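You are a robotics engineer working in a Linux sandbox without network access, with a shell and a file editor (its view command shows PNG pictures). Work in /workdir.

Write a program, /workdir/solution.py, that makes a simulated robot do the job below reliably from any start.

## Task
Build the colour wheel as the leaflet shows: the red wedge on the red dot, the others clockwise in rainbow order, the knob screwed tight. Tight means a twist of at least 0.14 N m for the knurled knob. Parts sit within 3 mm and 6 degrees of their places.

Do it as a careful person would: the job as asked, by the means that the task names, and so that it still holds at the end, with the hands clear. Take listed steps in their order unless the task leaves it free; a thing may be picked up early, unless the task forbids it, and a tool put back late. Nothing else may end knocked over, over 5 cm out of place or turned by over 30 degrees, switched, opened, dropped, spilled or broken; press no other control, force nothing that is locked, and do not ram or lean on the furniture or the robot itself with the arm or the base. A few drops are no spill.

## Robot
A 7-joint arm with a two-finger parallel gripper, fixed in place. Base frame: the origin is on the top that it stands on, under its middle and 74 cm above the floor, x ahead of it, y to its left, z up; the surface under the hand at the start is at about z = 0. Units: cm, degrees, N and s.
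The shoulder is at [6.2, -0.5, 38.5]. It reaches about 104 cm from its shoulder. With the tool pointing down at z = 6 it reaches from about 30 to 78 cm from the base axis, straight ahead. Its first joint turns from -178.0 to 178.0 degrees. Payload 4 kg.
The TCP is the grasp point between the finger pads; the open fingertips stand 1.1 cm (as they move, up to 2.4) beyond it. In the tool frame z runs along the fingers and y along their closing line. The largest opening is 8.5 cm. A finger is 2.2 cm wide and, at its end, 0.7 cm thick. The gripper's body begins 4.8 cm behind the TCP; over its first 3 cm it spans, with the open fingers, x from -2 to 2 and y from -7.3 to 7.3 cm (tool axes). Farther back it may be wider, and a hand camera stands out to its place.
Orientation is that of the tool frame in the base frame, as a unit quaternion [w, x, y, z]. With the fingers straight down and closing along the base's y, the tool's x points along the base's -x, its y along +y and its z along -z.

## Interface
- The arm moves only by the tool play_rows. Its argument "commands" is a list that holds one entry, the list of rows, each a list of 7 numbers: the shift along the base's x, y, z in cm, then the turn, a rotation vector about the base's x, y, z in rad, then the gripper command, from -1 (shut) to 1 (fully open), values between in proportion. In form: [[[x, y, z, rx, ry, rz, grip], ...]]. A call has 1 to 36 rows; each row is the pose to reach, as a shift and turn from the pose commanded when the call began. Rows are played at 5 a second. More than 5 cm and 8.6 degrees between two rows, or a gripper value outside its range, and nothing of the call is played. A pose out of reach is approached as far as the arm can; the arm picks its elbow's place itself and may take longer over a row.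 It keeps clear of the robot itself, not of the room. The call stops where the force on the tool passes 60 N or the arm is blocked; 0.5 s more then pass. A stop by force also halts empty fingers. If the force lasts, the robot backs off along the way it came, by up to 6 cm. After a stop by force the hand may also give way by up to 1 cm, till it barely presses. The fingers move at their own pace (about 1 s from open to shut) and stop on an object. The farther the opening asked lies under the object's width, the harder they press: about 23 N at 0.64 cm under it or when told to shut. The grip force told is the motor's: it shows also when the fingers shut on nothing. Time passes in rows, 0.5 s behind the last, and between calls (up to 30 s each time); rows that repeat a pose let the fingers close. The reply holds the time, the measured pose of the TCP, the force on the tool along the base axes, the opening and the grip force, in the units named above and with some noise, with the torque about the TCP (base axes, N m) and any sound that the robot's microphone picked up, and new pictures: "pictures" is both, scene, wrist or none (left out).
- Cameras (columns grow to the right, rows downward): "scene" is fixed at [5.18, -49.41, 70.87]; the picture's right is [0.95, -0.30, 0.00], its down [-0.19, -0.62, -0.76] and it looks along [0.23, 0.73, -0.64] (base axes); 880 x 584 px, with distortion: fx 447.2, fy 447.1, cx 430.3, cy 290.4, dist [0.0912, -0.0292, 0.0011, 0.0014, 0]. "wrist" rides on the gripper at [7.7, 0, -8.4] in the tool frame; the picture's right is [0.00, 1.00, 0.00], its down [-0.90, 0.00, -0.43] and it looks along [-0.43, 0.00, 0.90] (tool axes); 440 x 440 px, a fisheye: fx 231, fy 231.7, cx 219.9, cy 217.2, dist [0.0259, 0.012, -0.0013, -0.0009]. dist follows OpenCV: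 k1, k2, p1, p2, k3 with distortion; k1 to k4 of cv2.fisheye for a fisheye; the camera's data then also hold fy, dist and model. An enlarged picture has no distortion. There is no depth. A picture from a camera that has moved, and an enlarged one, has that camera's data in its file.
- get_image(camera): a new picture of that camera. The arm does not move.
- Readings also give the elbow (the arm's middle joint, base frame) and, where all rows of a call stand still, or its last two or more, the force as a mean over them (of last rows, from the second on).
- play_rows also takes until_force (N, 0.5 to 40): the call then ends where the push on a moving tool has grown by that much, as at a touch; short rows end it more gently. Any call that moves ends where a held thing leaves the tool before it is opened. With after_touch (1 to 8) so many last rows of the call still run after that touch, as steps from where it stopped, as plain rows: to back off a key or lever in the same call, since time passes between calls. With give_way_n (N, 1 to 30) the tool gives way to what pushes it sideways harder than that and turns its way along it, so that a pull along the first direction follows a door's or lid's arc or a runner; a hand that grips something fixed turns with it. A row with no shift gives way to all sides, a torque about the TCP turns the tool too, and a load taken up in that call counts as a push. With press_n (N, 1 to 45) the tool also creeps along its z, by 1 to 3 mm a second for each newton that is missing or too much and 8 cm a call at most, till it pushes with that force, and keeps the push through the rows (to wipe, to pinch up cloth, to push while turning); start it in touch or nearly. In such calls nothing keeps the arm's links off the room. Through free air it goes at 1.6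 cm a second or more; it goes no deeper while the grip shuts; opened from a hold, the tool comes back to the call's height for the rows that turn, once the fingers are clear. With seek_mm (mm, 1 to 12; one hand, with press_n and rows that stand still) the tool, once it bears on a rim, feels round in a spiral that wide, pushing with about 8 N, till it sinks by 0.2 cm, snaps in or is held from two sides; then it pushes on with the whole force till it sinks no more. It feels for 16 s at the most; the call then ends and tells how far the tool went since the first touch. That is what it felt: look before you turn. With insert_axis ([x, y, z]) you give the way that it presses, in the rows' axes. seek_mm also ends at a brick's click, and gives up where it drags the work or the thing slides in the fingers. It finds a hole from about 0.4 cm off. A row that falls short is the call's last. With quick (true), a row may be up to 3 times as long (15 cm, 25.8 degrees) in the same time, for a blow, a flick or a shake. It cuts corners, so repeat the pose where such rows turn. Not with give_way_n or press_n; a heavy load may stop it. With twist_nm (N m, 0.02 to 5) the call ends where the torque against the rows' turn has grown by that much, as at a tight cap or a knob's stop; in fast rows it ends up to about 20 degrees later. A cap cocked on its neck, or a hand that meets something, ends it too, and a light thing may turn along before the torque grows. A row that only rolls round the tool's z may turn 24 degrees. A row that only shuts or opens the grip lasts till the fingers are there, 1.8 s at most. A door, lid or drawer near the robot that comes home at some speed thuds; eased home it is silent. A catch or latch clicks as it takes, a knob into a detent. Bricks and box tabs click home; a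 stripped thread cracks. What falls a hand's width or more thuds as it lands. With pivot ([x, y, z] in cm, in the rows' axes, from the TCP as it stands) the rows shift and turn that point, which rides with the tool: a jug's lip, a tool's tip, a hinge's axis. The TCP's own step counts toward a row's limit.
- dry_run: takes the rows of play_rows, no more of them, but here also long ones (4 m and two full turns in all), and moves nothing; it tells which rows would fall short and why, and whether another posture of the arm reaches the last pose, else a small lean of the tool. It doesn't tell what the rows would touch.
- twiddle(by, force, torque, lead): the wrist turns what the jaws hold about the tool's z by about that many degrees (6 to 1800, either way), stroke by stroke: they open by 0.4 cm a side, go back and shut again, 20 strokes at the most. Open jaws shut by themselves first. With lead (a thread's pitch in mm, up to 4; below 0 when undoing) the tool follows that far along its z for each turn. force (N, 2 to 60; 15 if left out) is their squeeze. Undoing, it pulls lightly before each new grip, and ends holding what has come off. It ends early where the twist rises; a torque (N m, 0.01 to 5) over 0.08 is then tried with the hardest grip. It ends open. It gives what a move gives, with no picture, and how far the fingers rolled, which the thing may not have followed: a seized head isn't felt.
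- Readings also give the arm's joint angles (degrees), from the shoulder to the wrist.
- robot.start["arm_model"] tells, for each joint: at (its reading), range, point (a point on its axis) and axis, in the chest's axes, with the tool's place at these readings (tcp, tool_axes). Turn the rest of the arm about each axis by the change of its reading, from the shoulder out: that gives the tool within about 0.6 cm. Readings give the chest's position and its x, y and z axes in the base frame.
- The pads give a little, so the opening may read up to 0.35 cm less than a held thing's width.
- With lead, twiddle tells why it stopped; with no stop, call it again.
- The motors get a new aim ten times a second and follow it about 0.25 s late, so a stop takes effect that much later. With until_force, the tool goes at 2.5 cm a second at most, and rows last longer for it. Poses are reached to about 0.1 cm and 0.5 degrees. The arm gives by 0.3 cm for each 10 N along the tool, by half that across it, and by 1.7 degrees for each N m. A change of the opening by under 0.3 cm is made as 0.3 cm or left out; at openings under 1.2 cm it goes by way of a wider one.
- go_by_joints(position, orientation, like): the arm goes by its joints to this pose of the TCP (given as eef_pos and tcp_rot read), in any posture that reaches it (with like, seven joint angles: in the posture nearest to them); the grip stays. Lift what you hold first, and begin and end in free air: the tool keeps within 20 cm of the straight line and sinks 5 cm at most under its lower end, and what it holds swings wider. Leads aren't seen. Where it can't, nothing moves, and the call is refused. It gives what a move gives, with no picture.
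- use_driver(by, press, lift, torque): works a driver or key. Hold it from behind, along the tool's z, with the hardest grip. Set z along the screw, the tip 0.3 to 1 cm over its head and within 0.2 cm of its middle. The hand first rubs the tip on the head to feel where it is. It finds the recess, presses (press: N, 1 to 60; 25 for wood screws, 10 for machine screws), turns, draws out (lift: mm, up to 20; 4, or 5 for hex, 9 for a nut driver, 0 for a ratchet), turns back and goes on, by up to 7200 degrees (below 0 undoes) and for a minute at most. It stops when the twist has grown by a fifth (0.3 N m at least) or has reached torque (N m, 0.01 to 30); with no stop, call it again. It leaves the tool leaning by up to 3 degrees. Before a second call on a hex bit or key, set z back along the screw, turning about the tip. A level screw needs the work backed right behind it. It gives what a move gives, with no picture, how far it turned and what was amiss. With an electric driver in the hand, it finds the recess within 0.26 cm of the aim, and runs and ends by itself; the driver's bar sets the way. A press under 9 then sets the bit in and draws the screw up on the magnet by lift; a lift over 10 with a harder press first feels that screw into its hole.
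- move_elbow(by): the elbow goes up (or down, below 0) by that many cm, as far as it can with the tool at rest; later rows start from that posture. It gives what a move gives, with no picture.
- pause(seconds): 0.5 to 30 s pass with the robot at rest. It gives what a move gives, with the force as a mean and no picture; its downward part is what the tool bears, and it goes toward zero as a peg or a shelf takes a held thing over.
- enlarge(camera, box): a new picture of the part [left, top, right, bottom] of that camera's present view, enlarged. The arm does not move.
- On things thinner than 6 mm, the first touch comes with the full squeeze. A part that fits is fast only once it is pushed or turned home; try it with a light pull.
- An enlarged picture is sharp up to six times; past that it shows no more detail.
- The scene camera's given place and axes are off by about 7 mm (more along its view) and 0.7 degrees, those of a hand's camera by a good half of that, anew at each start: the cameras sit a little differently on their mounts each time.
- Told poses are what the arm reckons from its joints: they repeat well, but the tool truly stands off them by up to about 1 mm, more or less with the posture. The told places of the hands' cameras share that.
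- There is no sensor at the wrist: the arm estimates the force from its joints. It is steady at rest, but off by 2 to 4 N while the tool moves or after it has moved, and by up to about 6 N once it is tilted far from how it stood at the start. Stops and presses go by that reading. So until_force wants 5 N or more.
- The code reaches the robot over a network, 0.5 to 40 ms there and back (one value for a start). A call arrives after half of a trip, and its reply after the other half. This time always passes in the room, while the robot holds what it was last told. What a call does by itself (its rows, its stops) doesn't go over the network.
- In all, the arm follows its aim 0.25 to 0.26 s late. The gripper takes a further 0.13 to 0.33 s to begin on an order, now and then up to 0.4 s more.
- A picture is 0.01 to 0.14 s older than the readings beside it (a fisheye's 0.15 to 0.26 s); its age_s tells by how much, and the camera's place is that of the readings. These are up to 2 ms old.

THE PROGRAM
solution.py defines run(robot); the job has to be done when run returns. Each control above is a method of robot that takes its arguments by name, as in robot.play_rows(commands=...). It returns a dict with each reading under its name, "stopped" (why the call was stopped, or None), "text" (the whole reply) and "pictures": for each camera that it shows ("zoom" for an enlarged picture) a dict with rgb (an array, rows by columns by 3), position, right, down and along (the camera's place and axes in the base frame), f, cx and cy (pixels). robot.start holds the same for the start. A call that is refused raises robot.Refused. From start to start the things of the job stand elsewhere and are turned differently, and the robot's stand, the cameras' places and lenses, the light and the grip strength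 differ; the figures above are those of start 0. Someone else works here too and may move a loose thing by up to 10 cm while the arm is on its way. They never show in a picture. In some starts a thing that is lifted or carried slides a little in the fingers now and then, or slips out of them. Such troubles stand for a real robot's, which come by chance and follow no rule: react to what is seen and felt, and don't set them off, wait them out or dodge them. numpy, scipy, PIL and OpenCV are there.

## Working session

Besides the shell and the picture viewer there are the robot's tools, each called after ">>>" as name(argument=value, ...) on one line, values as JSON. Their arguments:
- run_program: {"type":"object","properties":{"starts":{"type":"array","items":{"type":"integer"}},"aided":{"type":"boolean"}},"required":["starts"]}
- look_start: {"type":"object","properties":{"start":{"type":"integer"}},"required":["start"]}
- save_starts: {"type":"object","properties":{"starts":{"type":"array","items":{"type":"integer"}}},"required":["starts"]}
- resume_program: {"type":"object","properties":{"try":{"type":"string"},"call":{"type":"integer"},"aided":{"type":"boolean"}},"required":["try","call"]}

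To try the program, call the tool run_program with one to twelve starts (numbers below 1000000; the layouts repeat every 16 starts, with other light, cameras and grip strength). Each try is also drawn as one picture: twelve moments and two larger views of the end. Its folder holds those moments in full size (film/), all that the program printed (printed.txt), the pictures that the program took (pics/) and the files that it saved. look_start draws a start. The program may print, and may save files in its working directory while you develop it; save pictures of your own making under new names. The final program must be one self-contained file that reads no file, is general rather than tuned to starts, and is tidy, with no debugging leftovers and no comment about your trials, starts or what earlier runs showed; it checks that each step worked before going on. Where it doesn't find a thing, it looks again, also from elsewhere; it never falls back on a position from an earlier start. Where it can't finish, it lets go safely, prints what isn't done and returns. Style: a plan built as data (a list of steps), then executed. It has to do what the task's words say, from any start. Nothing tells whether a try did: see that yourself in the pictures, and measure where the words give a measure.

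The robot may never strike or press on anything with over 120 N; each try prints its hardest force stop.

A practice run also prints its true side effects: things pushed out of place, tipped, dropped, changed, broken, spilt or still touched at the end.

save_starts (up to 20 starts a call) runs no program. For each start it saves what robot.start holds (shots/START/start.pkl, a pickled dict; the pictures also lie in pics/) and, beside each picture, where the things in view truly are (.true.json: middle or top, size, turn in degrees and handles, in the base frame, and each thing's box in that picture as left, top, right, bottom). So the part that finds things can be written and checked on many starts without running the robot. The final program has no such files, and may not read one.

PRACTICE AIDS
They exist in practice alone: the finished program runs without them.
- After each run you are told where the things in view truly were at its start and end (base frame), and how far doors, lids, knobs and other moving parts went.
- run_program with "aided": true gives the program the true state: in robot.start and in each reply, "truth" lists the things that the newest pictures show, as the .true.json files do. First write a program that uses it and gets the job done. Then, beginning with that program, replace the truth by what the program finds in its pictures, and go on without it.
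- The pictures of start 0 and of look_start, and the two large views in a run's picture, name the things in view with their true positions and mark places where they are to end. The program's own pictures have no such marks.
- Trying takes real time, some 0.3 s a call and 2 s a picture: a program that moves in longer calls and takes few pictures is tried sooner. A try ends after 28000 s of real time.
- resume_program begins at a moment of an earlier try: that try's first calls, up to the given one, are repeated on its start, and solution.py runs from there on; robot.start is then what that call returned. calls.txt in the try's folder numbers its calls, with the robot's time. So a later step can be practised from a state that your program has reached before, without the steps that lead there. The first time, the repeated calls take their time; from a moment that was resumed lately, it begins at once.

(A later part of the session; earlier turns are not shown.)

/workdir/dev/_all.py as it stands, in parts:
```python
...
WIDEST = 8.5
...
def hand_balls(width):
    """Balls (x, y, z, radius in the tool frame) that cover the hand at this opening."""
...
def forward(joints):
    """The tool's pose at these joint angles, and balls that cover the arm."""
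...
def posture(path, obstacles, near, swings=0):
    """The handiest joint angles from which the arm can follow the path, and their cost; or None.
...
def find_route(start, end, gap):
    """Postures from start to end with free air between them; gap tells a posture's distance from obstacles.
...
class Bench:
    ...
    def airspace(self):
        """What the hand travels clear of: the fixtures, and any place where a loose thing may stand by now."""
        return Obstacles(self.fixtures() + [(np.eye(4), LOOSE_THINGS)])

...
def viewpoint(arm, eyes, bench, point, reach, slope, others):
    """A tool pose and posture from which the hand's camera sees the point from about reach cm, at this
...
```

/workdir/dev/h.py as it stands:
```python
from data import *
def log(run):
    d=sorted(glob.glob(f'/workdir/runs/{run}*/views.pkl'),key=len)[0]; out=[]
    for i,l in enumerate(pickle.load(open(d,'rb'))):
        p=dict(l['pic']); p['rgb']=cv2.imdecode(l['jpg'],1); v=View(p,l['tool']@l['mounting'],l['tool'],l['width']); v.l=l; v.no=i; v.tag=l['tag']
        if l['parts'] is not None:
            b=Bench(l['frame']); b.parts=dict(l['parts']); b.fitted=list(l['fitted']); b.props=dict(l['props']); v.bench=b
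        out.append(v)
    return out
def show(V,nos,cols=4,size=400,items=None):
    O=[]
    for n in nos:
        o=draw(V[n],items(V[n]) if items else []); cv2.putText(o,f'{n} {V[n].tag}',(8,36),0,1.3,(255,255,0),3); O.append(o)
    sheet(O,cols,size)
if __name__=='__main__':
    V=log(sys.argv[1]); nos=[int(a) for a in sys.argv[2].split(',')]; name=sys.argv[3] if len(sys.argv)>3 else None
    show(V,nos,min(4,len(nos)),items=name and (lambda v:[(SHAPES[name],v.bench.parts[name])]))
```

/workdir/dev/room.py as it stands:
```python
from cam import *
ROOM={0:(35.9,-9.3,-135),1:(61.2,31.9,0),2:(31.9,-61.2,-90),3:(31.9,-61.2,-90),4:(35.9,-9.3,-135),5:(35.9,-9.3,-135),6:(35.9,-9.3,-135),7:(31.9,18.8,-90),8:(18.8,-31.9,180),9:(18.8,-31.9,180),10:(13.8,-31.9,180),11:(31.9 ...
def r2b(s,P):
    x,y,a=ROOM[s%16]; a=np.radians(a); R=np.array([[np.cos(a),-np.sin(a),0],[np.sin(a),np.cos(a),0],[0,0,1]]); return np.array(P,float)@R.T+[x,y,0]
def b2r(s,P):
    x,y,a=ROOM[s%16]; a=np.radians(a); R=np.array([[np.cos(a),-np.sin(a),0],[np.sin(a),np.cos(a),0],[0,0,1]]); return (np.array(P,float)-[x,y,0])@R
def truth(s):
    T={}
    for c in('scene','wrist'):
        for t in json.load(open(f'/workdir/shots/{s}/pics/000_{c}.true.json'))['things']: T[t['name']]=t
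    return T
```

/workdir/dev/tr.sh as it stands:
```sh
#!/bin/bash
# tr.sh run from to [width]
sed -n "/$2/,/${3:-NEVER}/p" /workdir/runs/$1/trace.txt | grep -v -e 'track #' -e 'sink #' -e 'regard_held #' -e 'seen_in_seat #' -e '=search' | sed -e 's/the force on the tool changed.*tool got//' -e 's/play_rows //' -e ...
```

```bash
cd /workdir/dev; for r in 021_start100 021_start103 021_start110; do echo == $r; ./tr.sh $r 'STEP screw' 'NEVER' 210; done; cat /workdir/runs/021_start100/calls.txt | sed -n '405,450p' | cut -c1-200
```

```text
== 021_start100
   794  STEP screw the knob tight #398
   796  =track [45.85 14.22  5.57] t0.2 y-34.2 err[0.05 0.02 0.07] T0 dy-0.2 
   814  #410 twiddle {'by': 90, 'lead': 1.25, 'force': 15, 'torque': 0.12} ->  | p [45.76 14.2  11.95] F [-0.2, -1.3, 1.5] w 4.76 q [ 27.  40.  12. 112. -17.  29.  22.]  {'fingers rolled': 90.0}
   846  #416 twiddle {'by': 90, 'lead': 1.25, 'force': 15, 'torque': 0.12} ->  | p [45.79 14.15 12.06] F [-0.3, -1.7, -1.4] w 4.76 q [ 18.  40.  -2. 111.   2.  29.   5.]  {'fingers rolled': 90.0}
   868  #420 twiddle {'by': 90, 'lead': 1.25, 'force': 15, 'torque': 0.12} ->  | p [45.71 14.12 12.14] F [-0.3, -0.5, -0.7] w 4.76 q [ 17.  40.  -3. 111.   3.  29.   4.]  {'fingers rolled': 90.0}
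   901  #426 twiddle {'by': 90, 'lead': 1.25, 'force': 15, 'torque': 0.12} ->  | p [45.67 14.12 12.32] F [-0.5, -1.2, -0.3] w 4.76 q [ 17.  40.  -4. 111.   5.  29.   2.]  {'fingers rolled': 90.0}
   923  #430 twiddle {'by': 90, 'lead': 1.25, 'force': 15, 'torque': 0.12} ->  | p [45.68 14.13 12.36] F [-0.8, -0.8, -0.9] w 4.76 q [ 16.  40.  -4. 111.   5.  29.   2.]  {'fingers rolled': 90.0}
   956  #436 twiddle {'by': 90, 'lead': 1.25, 'force': 15, 'torque': 0.12} ->  | p [45.74 14.16 12.45] F [-0.4, -1.9, 0.6] w 4.76 q [ 15.  40.  -5. 111.   6.  29.   1.]  {'fingers rolled': 90.0}
   978  #440 twiddle {'by': 90, 'lead': 1.25, 'force': 15, 'torque': 0.12} ->  | p [45.79 14.17 12.54] F [-1.2, -0.7, -0.2] w 4.76 q [ 16.  40.  -5. 111.   6.  29.   0.]  {'fingers rolled': 90.0}
   997  #442 twiddle {'by': 90, 'lead': 1.25, 'force': 15, 'torque': 0.12} -> the grip shut on nothing | p [45.83 14.05 12.87] F [1.2, -1.1, 0.3] w 0.0 q [  0.  43. -28. 110.  34.  35.  62.]  {'fingers rolled':
   999  recover #443 
   999  STEP screw the knob tight #443
   999  examine #443 wheel [45.85 14.22  5.57]
  1007   =identify wheel v[93, 94] m0.61 [45.87 14.19  5.52] t0.1 y-34.2 err[ 0.07 -0.01  0.02] T0 dy-0.2 
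  1007   =track [45.87 14.19  5.52] t0.0 y-34.2 err[ 0.07 -0.01  0.02] T0 dy-0.2 
  1007  =seen_in_seat True err[ 0.07 -0.01  0.37] T0 dy0.0 
  1013  =track [45.86 14.17  5.55] t0.0 y-34.2 err[ 0.06 -0.03  0.05] T0 dy-0.2 
  1031  #460 twiddle {'by': 90, 'lead': 1.25, 'force': 15, 'torque': 0.12} ->  | p [45.84 14.17 11.63] F [-1.1, 0.3, -0.1] w 4.76 q [ 32.  41.  17. 112. -23.  30. -32.]  {'fingers rolled': 90.0}
  1064  #466 twiddle {'by': 90, 'lead': 1.25, 'force': 15, 'torque': 0.12} ->  | p [45.83 14.2  11.61] F [-0.5, -1.1, 0.3] w 4.76 q [ 30.  41.  14. 112. -19.  29. -36.]  {'fingers rolled': 90.0}
  1086  #470 twiddle {'by': 90, 'lead': 1.25, 'force': 15, 'torque': 0.12} ->  | p [45.81 14.19 11.59] F [-0.2, -0.9, 0.5] w 4.76 q [ 29.  41.  13. 112. -18.  29. -37.]  {'fingers rolled': 90.0}
  1125  #476 twiddle {'by': 90, 'lead': 1.25, 'force': 15, 'torque': 0.12} -> the twist at the wrist rose to the torque asked for | p [45.71 14.14 11.58] F [-1.8, -1.0, 0.0] w 4.67 q [ 14.  41.  -8. 111.  12.  
  1140  #478 twiddle {'by': 90, 'lead': 1.25, 'force': 40, 'torque': 0.22} -> the twist at the wrist rose to the torque asked for | p [45.74 14.23 11.6 ] F [-0.8, -2.5, -0.5] w 4.73 q [ 15.  41.  -7. 111.   9. 
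  1143  =seen_in_seat True err[ 0.16 -0.03  0.7 ] T0 dy0.0 
  1143  STEP take the hand away #481
  1147  real 1023 cpu 156
== 021_start103
   926  STEP screw the knob tight #450
   929  =track [33.21 45.56  5.43] t0.6 y54.7 err[ 0.12  0.06 -0.07] T0 dy0.7 
   969  #466 twiddle {'by': 90, 'lead': 1.25, 'force': 15, 'torque': 0.12} ->  | p [33.18 45.51 11.91] F [-1.2, 0.0, 1.9] w 4.76 q [58. 49. -2. 89.  2. 42. -6.]  {'fingers rolled': 90.0}
   990  #470 twiddle {'by': 90, 'lead': 1.25, 'force': 15, 'torque': 0.12} ->  | p [33.12 45.45 12.03] F [0.0, 0.7, 1.3] w 4.76 q [55. 49. -6. 88.  6. 43. -9.]  {'fingers rolled': 90.0}
  1023  #476 twiddle {'by': 90, 'lead': 1.25, 'force': 15, 'torque': 0.12} ->  | p [33.15 45.49 12.05] F [-1.0, 0.8, 0.5] w 4.72 q [ 55.  49.  -7.  89.   8.  42. -10.]  {'fingers rolled': 90.0}
  1045  #480 twiddle {'by': 90, 'lead': 1.25, 'force': 15, 'torque': 0.12} ->  | p [33.1  45.44 12.13] F [-1.8, 1.0, 0.3] w 4.72 q [ 54.  49.  -8.  89.   8.  42. -10.]  {'fingers rolled': 90.0}
  1078  #486 twiddle {'by': 90, 'lead': 1.25, 'force': 15, 'torque': 0.12} ->  | p [33.16 45.51 12.11] F [-1.0, 1.5, 1.2] w 4.72 q [ 54.  49.  -8.  88.   8.  43. -11.]  {'fingers rolled': 90.0}
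  1100  #490 twiddle {'by': 90, 'lead': 1.25, 'force': 15, 'torque': 0.12} ->  | p [33.12 45.5  12.21] F [-0.7, 1.0, 1.0] w 4.72 q [ 54.  49.  -8.  88.   9.  43. -11.]  {'fingers rolled': 90.0}
  1132  #496 twiddle {'by': 90, 'lead': 1.25, 'force': 15, 'torque': 0.12} ->  | p [33.17 45.54 12.28] F [-0.8, 1.0, 2.9] w 4.72 q [ 54.  49.  -9.  88.   9.  43. -11.]  {'fingers rolled': 90.0}
  1155  #500 twiddle {'by': 90, 'lead': 1.25, 'force': 15, 'torque': 0.12} ->  | p [33.15 45.53 12.25] F [1.6, 0.2, 2.0] w 4.72 q [ 54.  49.  -9.  88.   9.  43. -11.]  {'fingers rolled': 90.0}
  1188  #506 twiddle {'by': 90, 'lead': 1.25, 'force': 15, 'torque': 0.12} ->  | p [33.14 45.47 12.28] F [-1.7, 2.4, 0.9] w 4.72 q [ 53.  49.  -9.  88.   9.  43. -11.]  {'fingers rolled': 90.0}
  1193  #508 twiddle {'by': 90, 'lead': 1.25, 'force': 15, 'torque': 0.12} -> the grip shut on nothing | p [33.2  45.49 12.62] F [-0.9, 0.9, 0.6] w 0.0 q [ 41.  53. -32.  88.  34.  49.  60.]  {'fingers rolled':
  1195  recover #509 
  1196  STEP screw the knob tight #510
  1196  examine #510 wheel [33.21 45.56  5.43]
  1203   =identify wheel v[105, 106] m0.59 [33.2  45.6   5.35] t0.4 y54.5 err[ 0.11  0.09 -0.15] T0 dy0.5 
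  1203   =track [33.2  45.6   5.35] t0.4 y54.5 err[ 0.11  0.1  -0.15] T0 dy0.5 
  1203  =seen_in_seat True err[0.13 0.09 0.5 ] T0 dy0.0 
  1211  =track [33.25 45.53  5.44] t0.4 y54.6 err[ 0.16  0.03 -0.06] T0 dy0.6 
  1236  #527 twiddle {'by': 90, 'lead': 1.25, 'force': 15, 'torque': 0.12} -> the twist at the wrist rose to the torque asked for | p [33.16 45.54 11.25] F [-0.7, 1.3, 1.7] w 4.72 q [ 72.  51.  22.  89. -24.  4
  1253  #529 twiddle {'by': 90, 'lead': 1.25, 'force': 40, 'torque': 0.22} -> the twist at the wrist rose to the torque asked for | p [33.16 45.5  11.22] F [-1.0, 2.1, 0.0] w 4.72 q [60. 50.  2. 89. -2. 42. 46.
  1256  =seen_in_seat True err[0.17 0.01 0.59] T0 dy0.0 
  1256  STEP take the hand away #532
  1259  real 1114 cpu 188
== 021_start110
   810  STEP screw the knob tight #386
   813  =track [33.78 44.97  5.51] t0.3 y-122.7 err[ 0.09 -0.04  0.01] T0 dy0.3 
   842  #400 twiddle {'by': 90, 'lead': 1.25, 'force': 15, 'torque': 0.12} ->  | p [33.74 44.93 11.85] F [0.2, 1.2, 1.2] w 4.76 q [57. 49. -2. 89.  3. 42. 27.]  {'fingers rolled': 90.0}
   876  #406 twiddle {'by': 90, 'lead': 1.25, 'force': 15, 'torque': 0.12} ->  | p [33.77 44.94 11.84] F [0.0, 0.4, 2.2] w 4.76 q [ 50.  50. -13.  88.  14.  44.  18.]  {'fingers rolled': 90.0}
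   897  #410 twiddle {'by': 90, 'lead': 1.25, 'force': 15, 'torque': 0.12} ->  | p [33.77 44.89 11.75] F [0.0, -0.5, 1.5] w 4.76 q [ 50.  50. -14.  89.  16.  43.  17.]  {'fingers rolled': 90.0}
   930  #416 twiddle {'by': 90, 'lead': 1.25, 'force': 15, 'torque': 0.12} ->  | p [33.77 44.95 11.72] F [0.9, 2.6, 1.6] w 4.76 q [ 50.  50. -15.  88.  17.  44.  16.]  {'fingers rolled': 90.0}
   952  #420 twiddle {'by': 90, 'lead': 1.25, 'force': 15, 'torque': 0.12} ->  | p [33.77 44.93 11.7 ] F [0.2, 0.8, 1.2] w 4.76 q [ 49.  50. -15.  88.  17.  43.  16.]  {'fingers rolled': 90.0}
   985  #426 twiddle {'by': 90, 'lead': 1.25, 'force': 15, 'torque': 0.12} ->  | p [33.75 44.91 11.6 ] F [0.7, -0.2, 1.1] w 4.72 q [ 49.  51. -16.  88.  18.  44.  15.]  {'fingers rolled': 90.0}
  1006  #430 twiddle {'by': 90, 'lead': 1.25, 'force': 15, 'torque': 0.12} ->  | p [33.77 44.91 11.61] F [-0.2, 1.1, 2.5] w 4.72 q [ 49.  51. -16.  88.  18.  44.  15.]  {'fingers rolled': 90.0}
  1039  #436 twiddle {'by': 90, 'lead': 1.25, 'force': 15, 'torque': 0.12} ->  | p [33.77 44.94 11.53] F [0.5, 1.2, 1.0] w 4.72 q [ 49.  51. -16.  88.  18.  44.  15.]  {'fingers rolled': 90.0}
  1061  #440 twiddle {'by': 90, 'lead': 1.25, 'force': 15, 'torque': 0.12} ->  | p [33.75 44.97 11.53] F [0.8, 0.4, 1.0] w 4.68 q [ 49.  51. -16.  88.  18.  44.  14.]  {'fingers rolled': 90.0}
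  1090  #444 twiddle {'by': 90, 'lead': 1.25, 'force': 15, 'torque': 0.12} -> the twist at the wrist rose to the torque asked for | p [33.75 44.89 11.48] F [0.6, 0.2, 1.2] w 4.68 q [ 48.  51. -18.  88.  20.  44
  1107  #446 twiddle {'by': 90, 'lead': 1.25, 'force': 40, 'torque': 0.22} -> the twist at the wrist rose to the torque asked for | p [33.79 44.96 11.5 ] F [-0.9, 0.2, 0.8] w 4.68 q [ 39.  55. -34.  88.  38.  4
  1110  =seen_in_seat True err[ 0.09 -0.05  0.66] T0 dy0.0 
  1110  STEP take the hand away #449
  1113  real 1018 cpu 163
405 802.8 s play_rows
406 803.7 s play_rows
407 804.6 s play_rows
408 805.5 s play_rows
409 806.4 s play_rows
410 814.2 s twiddle
411 817.3 s play_rows
412 825.1 s twiddle
413 828.2 s play_rows
414 835.6 s twiddle
415 838.8 s play_rows
416 846.5 s twiddle
417 849.6 s play_rows
418 857.4 s twiddle
419 860.5 s play_rows
420 868.3 s twiddle
421 871.4 s play_rows
422 879.2 s twiddle
423 882.3 s play_rows
424 890.0 s twiddle
425 893.1 s play_rows
426 900.9 s twiddle
427 904.0 s play_rows
428 912.1 s twiddle
429 915.2 s play_rows
430 923.0 s twiddle
431 926.1 s play_rows
432 933.8 s twiddle
433 937.0 s play_rows
434 944.7 s twiddle
435 947.8 s play_rows
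436 955.9 s twiddle
437 959.0 s play_rows
438 966.8 s twiddle
439 969.9 s play_rows
440 978.0 s twiddle
441 981.1 s play_rows
442 997.0 s twiddle
443 998.9 s play_rows
444 1000.9 s play_rows
445 1003.2 s go_by_joints
446 1003.2 s enlarge
447 1006.6 s go_by_joints
448 1006.6 s enlarge
449 1010.7 s go_by_joints
450 1012.6 s play_rows
```

```bash
cd /workdir/dev; cat p4_fit.py p5_spot.py
```

```text
# ---------------------------------------------------------------- fitting shapes to pictures

def lathe(*profile, count=48):
    return [ring(radius, z, count) for radius, z in profile]


def loft_edges(outlines):
    """The edges of a surface through the outlines, which run clockwise round a hollow: for each its
    two ends and the normals of the faces on its right and its left, and whether it is sharp."""
    corners = np.array(outlines)
    ahead = np.roll(corners, -1, axis=1)
    faces = unit(np.cross(ahead[:-1] - corners[:-1], corners[1:] - corners[:-1]))
    cap = np.broadcast_to(Z, corners[:1].shape)
    is_solid = len(faces) and np.cross(corners[0], ahead[0])[:, 2].sum() > 0
    below, above = np.concatenate([-cap if is_solid else cap, faces]), np.concatenate([faces, cap])
    sharp = (below * above).sum(-1) < 0.94
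    sharp[[0, -1]] = True
    behind = np.roll(faces, 1, axis=1)
    level = corners, ahead, below, above, sharp[..., None]
    upright = corners[:-1], corners[1:], faces, behind, ((behind * faces).sum(-1) < 0.8)[..., None]
    return np.vstack([np.concatenate(kind, -1).reshape(-1, 13) for kind in (level, upright)])


class Shape:
    """Points along the edges that a thing can show in a picture."""

    def __init__(self, solids, spacing, *surfaces, roughness=0.035):
        self.roughness = roughness
        self.solids = Obstacles([(np.eye(4), points) for points in solids])
        edges = np.vstack([loft_edges(outlines) for outlines in surfaces])
        counts = np.ceil(np.linalg.norm(edges[:, 3:6] - edges[:, :3], axis=1) / spacing).astype(int)
        shares = np.concatenate([(np.arange(count) + 0.5) / count for count in counts])[:, None]
        edges = np.repeat(edges, counts, axis=0)
        self.points = edges[:, :3] * (1 - shares) + edges[:, 3:6] * shares
        self.tangents = unit(edges[:, 3:6] - edges[:, :3])
        self.faces = edges[:, 6:12].reshape(-1, 2, 3)
        self.sharp = edges[:, 12] > 0
        self.convex = (np.cross(self.faces[:, 1], self.faces[:, 0]) * self.tangents).sum(1) > 0

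    def visible(self, frame, view, screens=None, most=600):
        """The edge points that the view shows, their pixels and the edges' normals in the picture."""
        eye = placed(inverse(frame), view.eye)
        facing = (self.faces * (eye - self.points)[:, None]).sum(2) > 0
        index = np.flatnonzero(np.where(facing.all(1), self.sharp, facing.any(1) & self.convex))
        index = index[::len(index) // most + 1]
        index = index[~self.solids.hide(self.points[index], eye, -0.07)]
        if screens is not None:
            index = index[~screens.hide(placed(frame, self.points[index]), view.eye, 0.08)]
        points = self.points[index]
        pixels = view.pixels(placed(frame, points))
        along = unit(view.pixels(placed(frame, points + 0.01 * self.tangents[index])) - pixels)
        inside = view.inside(pixels, 4)
        return points[inside], pixels[inside], along[inside, ::-1] * [1, -1]


@lru_cache(maxsize=None)
def wheel_shape(colours):
    """The wheel with these wedges in their pockets."""
    empty = [sector(2.92, 7.38, 0.145, z)[::-1] for z in (POCKET_FLOOR, WHEEL_TOP)]
    filled = [sector(3.0, 7.3, 0.23, z) for z in (WHEEL_TOP, POCKET_FLOOR + 1.9)]
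    return Shape([drum(7.8, 0, POCKET_FLOOR), SOLIDS["wheel"][1], *[placed(SEATS[name].pose, WEDGE) for name in colours]],
                 0.35, lathe((7.8, 0), (7.8, WHEEL_TOP), count=150),
                 lathe((1.05, WHEEL_TOP), (1.05, HUB_TOP), (0.435, HUB_TOP), count=24),
                 [ring(0.5, WHEEL_TOP, 16, 2.03)],
                 *[placed(about(Z, -SECTOR * pocket), filled if name in colours else empty)
                   for pocket, name in enumerate(COLOURS)], roughness=0.16 if colours else 0.035)


WEDGE_SHAPE = Shape([WEDGE], 0.2, WEDGE.reshape(4, -1, 3))
SHAPES = {
    "stand": Shape(SOLIDS["stand"], 0.3,
                   lathe((6.48, 0), (6.48, 1.2), (6.08, 1.6), count=120),
                   lathe((1.7, 1.6), (1.2, CONE_TOP), count=24),
                   lathe((0.4, CONE_TOP), (0.4, SPINDLE_TOP), count=24)),
    "bush": Shape(SOLIDS["bush"], 0.15, lathe((0.54, -1.25), (1, -1.25), (1, 1.25), (0.54, 1.25))),
    "wheel": wheel_shape(()),
    "knob": Shape(SOLIDS["knob"], 0.15,
                  lathe((0.45, -1), (0.9, -1), (0.9, -0.5), count=32),
                  lathe((1.58, -0.5), (1.58, 1), (0.48, 1)), roughness=0.1),
    **{colour: WEDGE_SHAPE for colour in COLOURS},
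    **{name: Shape(outlines[:1], 0.7, outlines, roughness=0.12) for name, (_, outlines) in PROPS.items()},
}


def looks(name, bench):
    """The part's shape as it is by now, and the other solids, which may hide it."""
    wedges = tuple(colour for colour in COLOURS if name == "wheel" and colour in bench.fitted)
    return wheel_shape(wedges) if wedges else SHAPES[name], bench.solids([name, *wedges])


def hand_solids(tool, width):
    """The fingers and the gripper's body, as far as they can hide things from the hand's camera."""
    half, tip = width / 2, fingertip(width)
    finger = [block((-1.15, 1.15), (half - 0.05, half + 0.8), (tip - 3.9, tip)),
              block((-1.4, 1.4), (half + 0.3, half + 1.5), (tip - 5, tip - 1)),
              np.vstack([block((-2, 2), (half - 0.1, half + 3.2), (tip - 4.2,)), block((-2, 2), (0.7, 7.3), (-6.5,))])]
    body = np.vstack([block((-2, 2), (-4, 4), (-4.8,)), block((-3.8, 3.8), (-4, 4), (-12, -7.5))])
    solids = finger + [points * [1, -1, 1] for points in finger] + [body]
    return [(tool, points) for points in solids]


def find_edges(view, pixels, normals, reach):
    """Along each normal, the offset of the clearest edge within reach, and how clear it is (0 to 1)."""
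    offsets = np.arange(-reach - 5, reach + 5.1, 0.5)
    line = pixels[:, None] + offsets[:, None] * normals[:, None]
    along = normals[:, None, ::-1] * [1, -1]
    colours = sum(sample(view.smooth, line + aside * along) for aside in (-2, 0, 2)) / 3
    slope = np.linalg.norm(colours[:, 2:] - colours[:, :-2], axis=2)
    offsets = offsets[1:-1]
    peaks = (slope >= np.roll(slope, 1, 1)) & (slope >= np.roll(slope, -1, 1)) & (np.abs(offsets) <= reach)
    clear = np.maximum(slope - np.percentile(slope, 25, axis=1, keepdims=True) - 0.5, 0) * peaks
    clear /= clear + 0.03 * (colours.mean((1, 2))[:, None] + 40)
    best = np.clip((clear * np.exp(-0.3 * (offsets / reach) ** 2)).argmax(1), 1, len(offsets) - 2)
    rows = np.arange(len(best))
    before, top, after = slope[rows, best - 1], slope[rows, best], slope[rows, best + 1]
    between = np.clip((before - after) / np.minimum(before - 2 * top + after, -1e-9), -1, 1) / 4
    return offsets[best] + between, clear[rows, best]


Fit = namedtuple("Fit", "frame match remount")
POSTURE_ERROR = 0.05


def refine(shape, frame, views, spread, others=(), axes=None, reaches=(0.3, 0.15, 0.08, 0, 0), remount=(1e-4,) * 6):
    """Moves the shape onto the edges in the views. The match is the share of its edges that are found.

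    spread is how far the pose may be off, in cm and degrees, along and about the given axes, and remount
    the same for the camera on the hand. Each of several views may also be off by the arm's own error.
    """
    pivot = pose(None if axes is None else axes[:3, :3], frame[:3, 3])
    local = inverse(pivot) @ frame
    sigma = np.reshape([spread, remount], (4, 3)) * [[1], [np.pi / 180], [1], [np.pi / 180]]
    sigma = np.r_[sigma.ravel(), np.full(3 * len(views), POSTURE_ERROR if len(views) > 1 else 1e-4)]
    screens = [Obstacles([*hand_solids(view.tool, view.width), *others]) for view in views]
    picks = [np.eye(12, len(sigma)) for _ in views]
    for number, pick in enumerate(picks):
        pick[6:9, 12 + 3 * number:15 + 3 * number] = np.eye(3)
    state, match = np.zeros(len(sigma)), 0.0

    def across(view, points, normals, steps):
        pixels = view.pixels(placed(nudged(pivot, steps) @ local, points), nudged(view.camera, steps[6:]))
        return (pixels * normals).sum(1)

    for reach in reaches:
        rows = []
        for view, screen, pick in zip(views, screens, picks):
            steps = pick @ state
            points, pixels, normals = shape.visible(nudged(pivot, steps) @ local, view.corrected(steps[6:]), screen)
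            if len(points):
                within = max(2.0, max(shape.roughness, reach) * view.scale(frame[:3, 3]))
                offsets, clear = find_edges(view, pixels, normals, within)
                slopes = np.array([across(view, points, normals, steps + step) for step in np.eye(12) * 1e-5])
                slopes = (slopes - (pixels * normals).sum(1)).T * 1e5 @ pick
                rows.append(np.c_[slopes, offsets, clear, np.full(len(clear), within / 4)])
        if sum(map(len, rows)) < 20:
            return Fit(frame, 0.0, np.zeros(6))
        rows = np.vstack(rows)
        slopes, (offsets, clear, slack) = rows[:, :-3], rows[:, -3:].T
        change = np.zeros(len(state))
        for _ in range(6):
            weights = clear ** 2 / (slack ** 2 + (slopes @ change - offsets) ** 2) / 4
            change = np.linalg.solve(slopes.T * weights @ slopes + np.diag(sigma ** -2),
                                     slopes.T @ (weights * offsets) - state / sigma ** 2)
        state += change
        match = float(np.mean(clear / (1 + ((slopes @ change - offsets) / slack / 1.5) ** 4)))
    return Fit(nudged(pivot, state) @ local, match, state[6:12])


def edge_maps(view, tolerance):
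    """For eight edge directions, how clear an edge runs within tolerance px of each place; and their scale."""
    scale = min(1.0, 2 / tolerance)
    small = cv2.resize(view.smooth, None, fx=scale, fy=scale, interpolation=cv2.INTER_AREA)
    right, down = cv2.Sobel(small, -1, 1, 0) / 8, cv2.Sobel(small, -1, 0, 1) / 8
    light = cv2.blur(small.mean(2), (9, 9)) + 40
    maps = []
    for cos, sin, _ in ring(1, 0, 16)[:8]:
        slope = np.linalg.norm(cos * right + sin * down, axis=2)
        slope = slope - 1.2 * np.linalg.norm(cos * down - sin * right, axis=2) - 0.5 * cv2.blur(slope, (7, 7))
        clear = np.maximum(slope, 0) / (np.maximum(slope, 0) + 0.025 * light)
        maps.append(cv2.GaussianBlur(cv2.dilate(clear.astype(np.float32), np.ones((3, 3))), (0, 0), 1))
    return np.array(maps), scale


def search(shape, frames, shifts, step, views, spread, others=(), axes=None, keep=5):
    """Tries each pose with each shift, refines the likeliest ones and gives the best with its match."""
    middle = np.mean(frames, axis=0)[:3, 3]
    scores = np.zeros((len(frames), len(shifts)))
    for view in views:
        maps, scale = edge_maps(view, step * view.scale(middle) / 2)
        moves = np.rint((view.pixels(middle + shifts) - view.pixels(middle)) * scale).astype(int)
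        pad = int(min(np.abs(moves).max(), 300)) + 1
        maps = np.pad(maps, ((0, 0), (pad, pad), (pad, pad)))
        moves = np.clip(moves, -pad, pad) @ [1, maps.shape[2]]
        fingers = Obstacles(hand_solids(view.tool, view.width))
        for row, frame in zip(scores, frames):
            _, pixels, normals = shape.visible(frame, view, fingers, most=140)
            spots = ((pixels + 0.5) * scale).astype(int) + pad
            ways = np.rint(np.arctan2(normals[:, 1], normals[:, 0]) * 8 / np.pi).astype(int) % 8
            index = np.ravel_multi_index((ways, spots[:, 1], spots[:, 0]), maps.shape)
            row += maps.ravel()[index + moves[:, None]].sum(1) / (len(index) + 10)
    rows = sorted({0, *np.argsort(-scores.max(1))[:keep]})
    guesses = [shifted(frames[row], shifts[scores[row].argmax()]) for row in rows]
    fits = [refine(shape, guess, views, spread, others, axes, (step * 0.6, step * 0.3, 0.06, 0)) for guess in guesses]
    best = max(fits, key=lambda fit: fit.match)
    hops = np.diag(np.repeat([0.25, 0.3 / np.abs(shape.points).max()], 3))[np.array(spread) >= np.repeat([0.25, 5], 3)]
    for _ in range(3):
        pivot = pose(None if axes is None else axes[:3, :3], best.frame[:3, 3])
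        guesses = [nudged(pivot, hop) @ inverse(pivot) @ best.frame for hop in (*hops, *-hops)]
        fits = [refine(shape, guess, views, spread, others, axes, (0.1, 0, 0)) for guess in guesses]
        better = max(fits, key=lambda fit: fit.match)
        if better.match < best.match + 0.015:
            break
        best = better
    return best


# ---------------------------------------------------------------- spotting things

# Hue, its half width (degrees) and the least saturation, in the plane of logarithmic colour ratios.
TINTS = {"red": (34, 15, 0.4), "orange": (61, 11, 0.55), "yellow": (85, 10, 0.6), "green": (150, 28, 0.22),
         "teal": (207, 23, 0.25), "blue": (257, 24, 0.28), "purple": (320, 30, 0.17),
         "bush": (79, 14, 0.52), "wood": (70, 16, 0.25)}
CELL = 0.2


def hues(colours):
    red, green, blue = np.moveaxis(np.log(colours + 8), -1, 0)
    across, up = (red - green) / np.sqrt(2), (red + green - 2 * blue) / np.sqrt(6)
    return np.degrees(np.arctan2(up, across)), np.hypot(across, up)


def tinted(colours, name):
    """How well each colour fits the thing, from 0 to 1."""
    hue, saturation = hues(colours)
    middle, width, least = TINTS[name]
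    off = np.abs((hue - middle + 180) % 360 - 180)
    return np.clip((width - off) / 4 + 0.5, 0, 1) * np.clip((saturation - least) / 0.06 + 0.5, 0, 1)


def from_above(view, middle, half, z, cell=CELL):
    """The view laid onto a level square: its points, their colours, and which of them it shows."""
    steps = np.arange(-half, half + cell / 2, cell)
    points = np.dstack([*np.meshgrid(middle[0] + steps, middle[1] + steps), np.full((len(steps),) * 2, z)])
    pixels = view.pixels(points)
    shown = view.inside(pixels) & ((points - view.eye) @ view.camera[:3, 2] > 1)
    return points, sample(view.smooth, np.clip(pixels, -1, 2000)), shown


def band_mean(values, shown, inner, outer):
    """The mean of the shown values between two distances (cm) from each place."""
    size = int(outer / CELL) + 1
    off = np.hypot(*np.mgrid[-size:size + 1, -size:size + 1]) * CELL
    kernel = ((off >= inner) & (off <= outer)).astype(np.float32)
    total, count = (cv2.filter2D(image.astype(np.float32), -1, kernel, borderType=cv2.BORDER_CONSTANT)
                    for image in (values * shown, shown))
    return total / np.maximum(count, 0.6 * kernel.sum())


def presence(name, colours, shown):
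    """How much each place of a view from above looks like the part; about 0.2 and more is worth a look."""
    if name in COLOURS:
        tint = tinted(colours, name)
        return band_mean(tint, shown, 0, 2.0) - band_mean(tint, shown, 4.5, 5.5)
    if name == "bush":
        tint = tinted(colours, name)
        return band_mean(tint, shown, 0, 1.1) - 2 * band_mean(tint, shown, 2.2, 2.8)
    light = colours.mean(2) + 20
    if name == "knob":
        ground = cv2.medianBlur(colours.astype(np.uint8), 41).astype(np.float32)
        odd = np.linalg.norm(colours - ground, axis=2) / (ground.mean(2) + 20)
        odd = np.minimum(3 * odd, 1) * (hues(colours)[1] < TINTS["wood"][2]) * (light > 0.55 * ground.mean(2) + 20)
        return band_mean(odd, shown, 0, 1.6) - band_mean(odd, shown, 3, 4)
    radius = SOLIDS[name][0][:, 0].max()
    dark = (light < 0.78 * np.percentile(light[shown], 70)) & (hues(colours)[1] < 0.2)
    if name == "wheel":
        dark = np.max([dark, *(tinted(colours, colour) for colour in COLOURS)], axis=0)
    return band_mean(dark, shown, radius - 2, radius - 0.4) - band_mean(dark, shown, radius + 0.5, radius + 1.5)


def spot(name, views, middle, bench, half=24):
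    """The places about the middle, and at its height, where the part may be; the likeliest first."""
    found = []
    for view in views:
        points, colours, shown = from_above(view, middle, half, middle[2])
        screens = Obstacles(hand_solids(view.tool, view.width) + bench.fixtures())
        coarse = screens.hide(points[::6, ::6].reshape(-1, 3), view.eye, 0.3).reshape(points[::6, ::6].shape[:2])
        shown &= cv2.resize(coarse.astype(np.uint8), shown.shape, interpolation=cv2.INTER_NEAREST) == 0
        if not shown.any():
            continue
        likeness = presence(name, colours, shown)
        peaks = (likeness == cv2.dilate(likeness, np.ones((21, 21)))) & (likeness > 0.12)
        for patch in range(1, (patches := cv2.connectedComponents(peaks.astype(np.uint8)))[0]):
            here = patches[1] == patch
            found.append((likeness[here].max(), points[here].mean(0)))
    places = []
    while found:
        first = max(found, key=lambda peak: peak[0])[1]
        near = [peak for peak in found if np.linalg.norm(peak[1] - first) < 2.5]
        found = [peak for peak in found if np.linalg.norm(peak[1] - first) >= 2.5]
        places.append((sum(peak[0] for peak in near), np.mean([peak[1] for peak in near], axis=0)))
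    places.sort(key=lambda place: -place[0])
    return [place for _, place in places if not bench.taken(place, name)]


def find_bench(views):
    """The bench frame from the two boards in wide views, and how well they were seen (0 to 1)."""
    cell, half, size = 1.0, 130, 66
    wood, vivid, seen = np.zeros((3, 2 * half + 1, 2 * half + 1), np.float32)
    for view in views:
        _, colours, shown = from_above(view, (0, 0), half, BOARD_TOP, cell)
        shown &= colours.max(2) > 45
        wood += shown * tinted(colours, "wood") * (hues(colours)[1] < 0.55)
        vivid += shown * np.max([tinted(colours, name) for name in COLOURS], axis=0)
        seen += shown
    wood, vivid, bare = (image / np.maximum(seen, 1) for image in (wood, vivid, np.maximum(seen - wood - vivid, 0)))
    offsets = np.dstack([*np.meshgrid(*[np.arange(-size, size + 1) * cell] * 2), np.zeros((2 * size + 1,) * 2)])
    places = np.dstack(np.meshgrid(*[np.arange(-half, half + 1) * cell] * 2))
    boards = [placed(PROPS[name][0], PROPS[name][1][0])[:, :2] for name in BOARDS]
    best = None
    for yaw in range(0, 360, 3):
        local = placed(about(Z, -yaw), offsets)[..., :2]
        first, second = ((np.abs(local - board.mean(0)) - np.ptp(board, axis=0) / 2).max(2) for board in boards)
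        outside = np.minimum(first, second)
        kernels = (outside < 0) - 1.0 * ((outside > 0) & (outside < 4)), 1.0 * (first < 0), -0.25 * (outside < 0)
        score = sum(cv2.filter2D(image, -1, kernel.astype(np.float32), borderType=cv2.BORDER_CONSTANT)
                    for image, kernel in zip((wood, vivid, bare), kernels)) / (outside < 0).sum()
        score *= places @ about(Z, yaw)[:2, 1] > -10
        if best is None or score.max() > best[1]:
            best = at(*places.reshape(-1, 2)[score.argmax()]) @ about(Z, yaw), float(score.max())
    return best


def grid(xs, ys, zs, step):
    return block(*[np.linspace(low, high, int(round((high - low) / step)) + 1) for low, high in (xs, ys, zs)])


def leans(tilts, count):
    return [about(axis, tilt) for tilt in tilts for axis in (ring(1, 0, count) if tilt % 180 else [X])]


# The ways that a part may lie, with the heights of its origin: first the usual ones, then those after a fall.
WEDGE_SIDES = about(Y, 90), about(Y, -90), about(X, 90) @ about(Z, SECTOR / 2)
WEDGE_LIES = (([lean @ yaw for lean in leans((0, 22), 8) for yaw in yaws(12)], (1, 2.8)),
              ([lean @ yaw for lean in leans((45, 68), 12) for yaw in yaws(15)]
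               + [yaw @ side for yaw in yaws(12) for side in WEDGE_SIDES], (2, 4)))
LIES = {
    "stand": (([np.eye(4)], (0, 0)),),
    "bush": ((leans((0, 22, 45, 68, 90), 20), (1, 3)),),
    "wheel": ((yaws(SECTOR / 17)[:17], (0, BOARD_TOP)),
              ([lean @ yaw for lean in leans((8, 18, 30, 42), 12) for yaw in yaws(SECTOR / 6)[:6]], (1, 6))),
    "knob": ((leans((0, 18, 36, 54, 72, 90, 180), 20), (1, 3)), (leans((108, 126, 144, 162), 20), (1, 3))),
    **{colour: WEDGE_LIES for colour in COLOURS},
}
ANY_WAY = (0.5, 0.5, 0.5, 15, 15, 15)


def steely(colours, view):
    """Whether each colour is as bright and grey as the knob."""
    return (hues(colours)[1] < 0.22) & (colours.mean(-1) > 0.62 * np.percentile(view.smooth.mean(2), 70))


def tint_share(name, points, views, others=()):
    """The share of these points that the views show in the thing's colour."""
    shares = []
    for view in views:
        hidden = Obstacles([*hand_solids(view.tool, view.width), *others]).hide(points, view.eye, 0.1)
        pixels = view.pixels(points[~hidden])
        pixels = pixels[view.inside(pixels)]
        if len(pixels):
            colours = sample(view.smooth, pixels[None])[0]
            shares.extend(steely(colours, view) if name == "knob" else tinted(colours, name))
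    return float(np.mean(shares)) if shares else 0.0


def to_red_dots(wheel, views):
    """The wheel's frame turned by whole pockets until its x points to the red dots."""
    dots = np.vstack([ring(0.3, WHEEL_TOP, 8, 2.03), ring(0.5, POCKET_FLOOR, 8, 5.2)])
    turned = [wheel @ about(Z, SECTOR * pocket) for pocket in range(len(COLOURS))]
    return max(turned, key=lambda frame: tint_share("red", placed(frame, dots[:8]), views)
               + 0.5 * tint_share("red", placed(frame, dots[8:]), views))


def in_colour(name, frame, views, others=()):
    """Whether the part's colour shows where the pose puts it; the dark parts always pass."""
    if name in ("stand", "wheel"):
        return True
    return tint_share(name, placed(frame, 0.7 * SOLIDS[name][0]), views, others) > (0.55 if name == "knob" else 0.35)


def identify(name, views, place, bench, attitudes, heights):
    """The pose of the part near the place and between two heights, and how well it matches the views."""
    shape, others = looks(name, bench)[0], bench.solids(bench.group(name))
    layers = int((heights[1] - heights[0]) / (0.9 if name == "wheel" else 2.1)) + 1
    half = (heights[1] - heights[0]) / layers / 2
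    frames = [at(*place[:2], heights[0] + (2 * layer + 1) * half) @ attitude
              for layer in range(layers) for attitude in attitudes]
    shifts = grid((-1.5, 1.5), (-1.5, 1.5), (-half, half), 0.3)
    spread = (0.5, 0.5, 0.03, 0.1, 0.1, 0.1) if name == "stand" else ANY_WAY
    frame, match, _ = search(shape, frames, shifts, 0.4, views, spread, others)
    if name == "wheel":
        frame, match, _ = refine(shape, to_red_dots(frame, views), views, ANY_WAY, others, reaches=(0.1, 0))
    if name in TINTS and frame[2, 2] < 0:
        frame = frame @ about(X, 180)
    has_room = name == "wheel" or not bench.taken(frame[:3, 3], name)
    above_top = placed(frame, SOLIDS[name][0])[:, 2].min() > -0.7
    return frame, match * (has_room and above_top and in_colour(name, frame, views, others))


def locate_prop(name, views, frame):
    """The best fit of a board or the tub within a few cm and degrees of the frame."""
    shifts = grid((-2.5, 2.5), (-2.5, 2.5), (0, 0), 0.5)
    fits = [search(SHAPES[name], [frame @ at(x, y) @ about(Z, yaw) for yaw in np.arange(-6, 6.1, 1.5)], shifts, 0.7,
                   views, (0.5, 0.5, 0.03, 0.1, 0.1, 3), keep=3) for x, y in product((-2, 2), repeat=2)]
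    return max(fits, key=lambda fit: fit.match)


def grounded(name, frame):
    """The pose put right onto the bench top or a board, if it all but rests there."""
    level = with_axis(frame, Z) if angle(frame[:3, 2], Z) < 4 else frame
    height = placed(level, np.vstack(SOLIDS[name]))[:, 2].min()
    drop = min((height, height - BOARD_TOP), key=abs)
    return shifted(level, -drop * Z) if abs(drop) < 0.25 else frame


def between_fingers(name, view, frame):
    """The fit of a held part, which may have slid along the pads or turned between them since it was at the frame."""
    shape, tool = SHAPES[name], view.tool
    steady = refine(shape, frame, [view], (0.15, 0.1, 0.04, 1.5, 1.5, 1.5), axes=tool, reaches=(0.15, 0.08, 0, 0))
    pads = tool @ at(z=fingertip(view.width) - 0.5)
    slides = grid((-1.2, 1.2), (0, 0), (-1.2, 1.2), 0.4)
    shifts = grid((-0.2, 0.2), (0, 0), (-0.2, 0.2), 0.1) @ tool[:3, :3].T
    fits = [search(shape, [pads @ at(*slide) @ about(Y, turn) @ inverse(pads) @ frame for slide in slides], shifts,
                   0.12 + extent(name) / 40, [view], (0.3, 0.1, 0.3, 3, 8, 3), axes=tool, keep=2)
            for turn in range(-48, 49, 6)]
    slid = max(fits, key=lambda fit: fit.match)
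    return slid if slid.match > steady.match + 0.04 else steady
```

```bash
cd /workdir/dev; grep -n -B8 -A6 'refused' /workdir/runs/021_start106/trace.txt | cut -c1-200 | head -70; grep -n -B6 -A6 'refused' /workdir/runs/020_start13/trace.txt | cut -c1-200 | head -40; grep -n -i 'refus' /workdir/runs/021_start106/calls.txt | head; ls /workdir/runs/021_start106
```

```text
266-   429   =identify wheel v[47, 48] m0.71 [ 39.45 -25.71   5.58] t2.3 y-149.8 err[0.   0.11 0.08] T2 dy0.2 
267-   429   track #206 wheel
268-   429    =search v[47, 48] m0.72 d[ 0.  0. -0.] r[-0.01  0.01 -0.01] 
269-   429   =track [ 39.45 -25.71   5.58] t2.2 y-149.8 err[0.   0.11 0.08] T2 dy0.2 
270-   429  seen_in_seat #206 green
271-   429   =search v[47, 48] m0.47 d[ 0.03 -0.14 -0.7 ] r[1.11 0.38 0.66] 
272-   429  =seen_in_seat False err[22.38  1.98  4.82] T0 dy145.9 
273-   429  overlook #206 [ 13.8  -23.02   2.2 ]
274:   438   !! go_by_joints was refused: it found no way there; nothing moved
275-   438  recover #213 
276-   438  STEP put the green wedge in its pocket #213
277-   438  examine #213 wheel [ 39.45 -25.71   5.58]
278-   445   =identify wheel v[50, 51] m0.71 [ 39.43 -25.75   5.6 ] t2.2 y-149.8 err[-0.02  0.07  0.1 ] T2 dy0.2 
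279-   445   track #217 wheel
280-   445    =search v[50, 51] m0.72 d[-0. -0. -0.] r[ 0.   -0.02  0.  ] 
281-   445   =track [ 39.43 -25.75   5.6 ] t2.2 y-149.8 err[-0.02  0.07  0.1 ] T2 dy0.2 
282-   445  seen_in_seat #217 green
283-   445   =search v[50, 51] m0.45 d[ 0.06 -0.13 -0.66] r[1.64 0.69 0.3 ] 
284-   445  =seen_in_seat False err[22.37  1.94  4.83] T0 dy145.9 
285-   445  overlook #217 [ 13.8  -23.02   2.2 ]
286:   456   !! go_by_joints was refused: it found no way there; nothing moved
287-   456  recover #225 
288-   456  STEP put the green wedge in its pocket #225
289-   456  examine #225 wheel [ 39.43 -25.75   5.6 ]
290-   463   =identify wheel v[53, 54] m0.71 [ 39.41 -25.73   5.56] t2.3 y-149.7 err[-0.04  0.09  0.06] T2 dy0.3 
291-   463   track #229 wheel
292-   463    =search v[53, 54] m0.72 d[ 0. -0. -0.] r[ 0.02 -0.   -0.  ] 
293-   463   =track [ 39.41 -25.73   5.56] t2.3 y-149.7 err[-0.03  0.09  0.06] T2 dy0.3 
294-   463  seen_in_seat #229 green
295-   463   =search v[53, 54] m0.44 d[-0.01 -0.18 -0.64] r[1.27 0.4  0.1 ] 
296-   463  =seen_in_seat False err[22.34  1.96  4.79] T0 dy146.0 
297-   463  overlook #229 [ 13.8  -23.02   2.2 ]
298:   472   !! go_by_joints was refused: it found no way there; nothing moved
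299-   472  recover #236 
300-   472  STEP put the green wedge in its pocket #236
301-   472  examine #236 wheel [ 39.41 -25.73   5.56]
302-   478   =identify wheel v[56, 57] m0.71 [ 39.47 -25.74   5.6 ] t2.2 y-149.8 err[0.02 0.08 0.1 ] T2 dy0.2 
303-   478   track #240 wheel
304-   478    =search v[56, 57] m0.72 d[ 0. -0.  0.] r[ 0.   -0.01  0.  ] 
305-   478   =track [ 39.47 -25.74   5.6 ] t2.2 y-149.8 err[0.02 0.08 0.1 ] T2 dy0.2 
306-   478  seen_in_seat #240 green
307-   478   =search v[56, 57] m0.45 d[ 0.07 -0.14 -0.64] r[1.38 0.38 0.06] 
308-   478  =seen_in_seat False err[22.41  1.95  4.83] T0 dy145.9 
309-   478  overlook #240 [ 13.8  -23.02   2.2 ]
310:   490   !! go_by_joints was refused: it found no way there; nothing moved
311-   490  recover #248 
312-   490  STEP put the green wedge in its pocket #248
313-   490  examine #248 wheel [ 39.47 -25.74   5.6 ]
314-   496   =identify wheel v[59, 60] m0.72 [ 39.43 -25.73   5.55] t2.2 y-149.7 err[-0.01  0.1   0.05] T2 dy0.3 
315-   496   track #252 wheel
316-   496    =search v[59, 60] m0.73 d[0. 0. 0.] r[ 0.01  0.02 -0.01] 
317-   496   =track [ 39.43 -25.73   5.55] t2.2 y-149.7 err[-0.01  0.1   0.05] T2 dy0.3 
318-   496  seen_in_seat #252 green
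319-   496   =search v[59, 60] m0.42 d[ 0.02 -0.1  -0.8 ] r[2.36 0.11 0.37] 
320-   496  =seen_in_seat False err[22.37  1.96  4.78] T0 dy146.0 
321-   496  overlook #252 [ 13.8  -23.02   2.2 ]
322:   505   !! go_by_joints was refused: it found no way there; nothing moved
323-   505  recover #259 
324-   505  STEP put the green wedge in its pocket #259
325-   505  examine #259 wheel [ 39.43 -25.73   5.55]
326-   511   =identify wheel v[62, 63] m0.71 [ 39.44 -25.72   5.59] t2.2 y-149.8 err[-0.01  0.1   0.09] T2 dy0.2 
327-   511   track #263 wheel
328-   511    =search v[62, 63] m0.72 d[-0. -0. -0.] r[ 0.01 -0.02 -0.  ] 
329-   511   =track [ 39.44 -25.72   5.59] t2.2 y-149.8 err[-0.01  0.1   0.09] T2 dy0.2 
330-   511  seen_in_seat #263 green
331-   511   =search v[62, 63] m0.46 d[ 0.07 -0.13 -0.64] r[1.51 0.59 0.23] 
332-   511  =seen_in_seat False err[22.37  1.97  4.82] T0 dy145.9 
333-   511  overlook #263 [ 13.8  -23.02   2.2 ]
334:   523   !! go_by_joints was refused: it found no way there; nothing moved
335-   523  recover #271 
calls.txt
film
film.png
pics
printed.txt
solution.py
trace.txt
views.pkl
```

```bash
cd /workdir/dev; cat data.py | head -30; cat > t28.py <<'E'
from h import *
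V=log('021_start106')
v=V[49]; b=v.bench
print(v.tag, v.tool[:3,3])
class A: pass
arm=A(); arm.opening=WIDEST; arm.tool=v.tool
eyes=A(); eyes.mounting=v.l['mounting']
f=posture([v.tool],b.airspace(),np.array([-50,20,0,100,0,60,0.])); arm.joints=f[0]; print(arm.joints)
t,j=viewpoint(arm,eyes,b,np.array([13.8,-23.02,2.2]),34,-0.14,[v.eye])
print(t,j)
def gap(a):
    tool,ar=forward(a); return min(b.airspace().gap(hand_balls(WIDEST),tool),b.airspace().gap(ar)+1)
print(np.array(find_route(arm.joints,j,gap)))
E
python3 t28.py; sed -n 205,215p /workdir/runs/021_start106/calls.txt;  grep -n -B12 -A3 'refused' /workdir/runs/020_start13/trace.txt | cut -c1-200 | head -40; cat /workdir/runs/020_start13/printed.txt
```

```text
import sys,glob,json,pickle,importlib.util,types,time
import numpy as np,cv2
src=''.join(open(f).read() for f in sorted(glob.glob('/workdir/dev/p[0-9]_*.py')))
open('/workdir/dev/_all.py','w').write(src); sys.path.insert(0,'/workdir/dev')
from _all import *
from room import ROOM,truth,load
np.set_printoptions(precision=2,suppress=True,linewidth=200)
RUN={s:(f'009_start{s}' if s in(1,2,5,13) else f'015_start{s}') for s in range(16)}
def views(run,tags=None,kind='zoom'):
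    L=pickle.load(open(f'/workdir/runs/{run}/views.pkl','rb')); F=sorted(f for f in glob.glob(f'/workdir/runs/{run}/pics/*.png') if ('zoom' in f or 'wrist' in f) and '/000_' not in f); out=[]
    for l,f in zip(L,F):
        if l['kind']==kind and (tags is None or any(l['tag'].startswith(t) for t in tags.split(','))):
            p=json.load(open(f.replace('.png','.json'))); p['rgb']=cv2.imread(f)[:,:,::-1].copy()
            v=View(p,l['tool']@l['mounting'],l['tool'],l['width']); v.tag=l['tag']; v.mounting=l['mounting']; v.file=f; v.log=l; out.append(v)
    return out
def key(n): return n.split()[0] if 'wedge' in n else n.split()[-1]
def parts(s):
    P={}
    for n,t in truth(s).items():
        k=key(n)
        if k in SOLIDS and 'board' not in n:
            c=np.array(t['centre']); c[2]+={'stand':-4.62,'wheel':-1.3}.get(k,0); P[k]=at(*c)@about(Z,t['yaw']+90),t['tilt']
    return P
def bench_frame(s): x,y,a=ROOM[s%16]; return at(x,y)@about(Z,a)
def sheet(ims,cols,size=300,out='/workdir/pics/m.png'):
    I=[cv2.resize(i,(size,size*i.shape[0]//i.shape[1]),interpolation=cv2.INTER_AREA) for i in ims]
    I=[np.dstack([i]*3) if i.ndim==2 else i for i in I]
    while len(I)%cols: I.append(I[0]*0)
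    cv2.imwrite(out,np.vstack([np.hstack(I[i:i+cols]) for i in range(0,len(I),cols)])[:,:,::-1])
def draw(v,items,k=2):
overlook [ 23.92 -22.    26.36]
[-51.09   9.12   0.   127.2   -0.33  43.69 -49.8 ]
[[ -0.2   -0.98   0.     3.35]
 [ -0.98   0.2    0.   -18.62]
 [  0.     0.    -1.    31.2 ]
 [  0.     0.     0.     1.  ]] [-98.11  -9.7    0.   134.23   0.    55.47  -3.17]
[[-51.09   9.12   0.   127.2   -0.33  43.69 -49.8 ]
 [-98.11  -9.7    0.   134.23   0.    55.47  -3.17]]
205 429.2 s go_by_joints
206 429.2 s enlarge
207 434.9 s go_by_joints
208 434.9 s enlarge
209 437.0 s go_by_joints
210 438.5 s go_by_joints
211 441.7 s go_by_joints
212 441.7 s enlarge
213 445.1 s go_by_joints
214 445.1 s enlarge
215 450.9 s go_by_joints
Could not put the bush on the spindle yet: the bush slipped out of the fingers
Could not put the bush on the spindle yet: go_by_joints was refused: it found no way there; nothing moved
Could not put the green wedge in its pocket yet: the fingers closed badly at the green
Could not put the blue wedge in its pocket yet: the blue is not seen in its seat
Could not put the purple wedge in its pocket yet: the wheel is no longer where it was
Could not put the knob on the spindle yet: the wheel is no longer where it was
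The colour wheel is built and its knob is tight.
```

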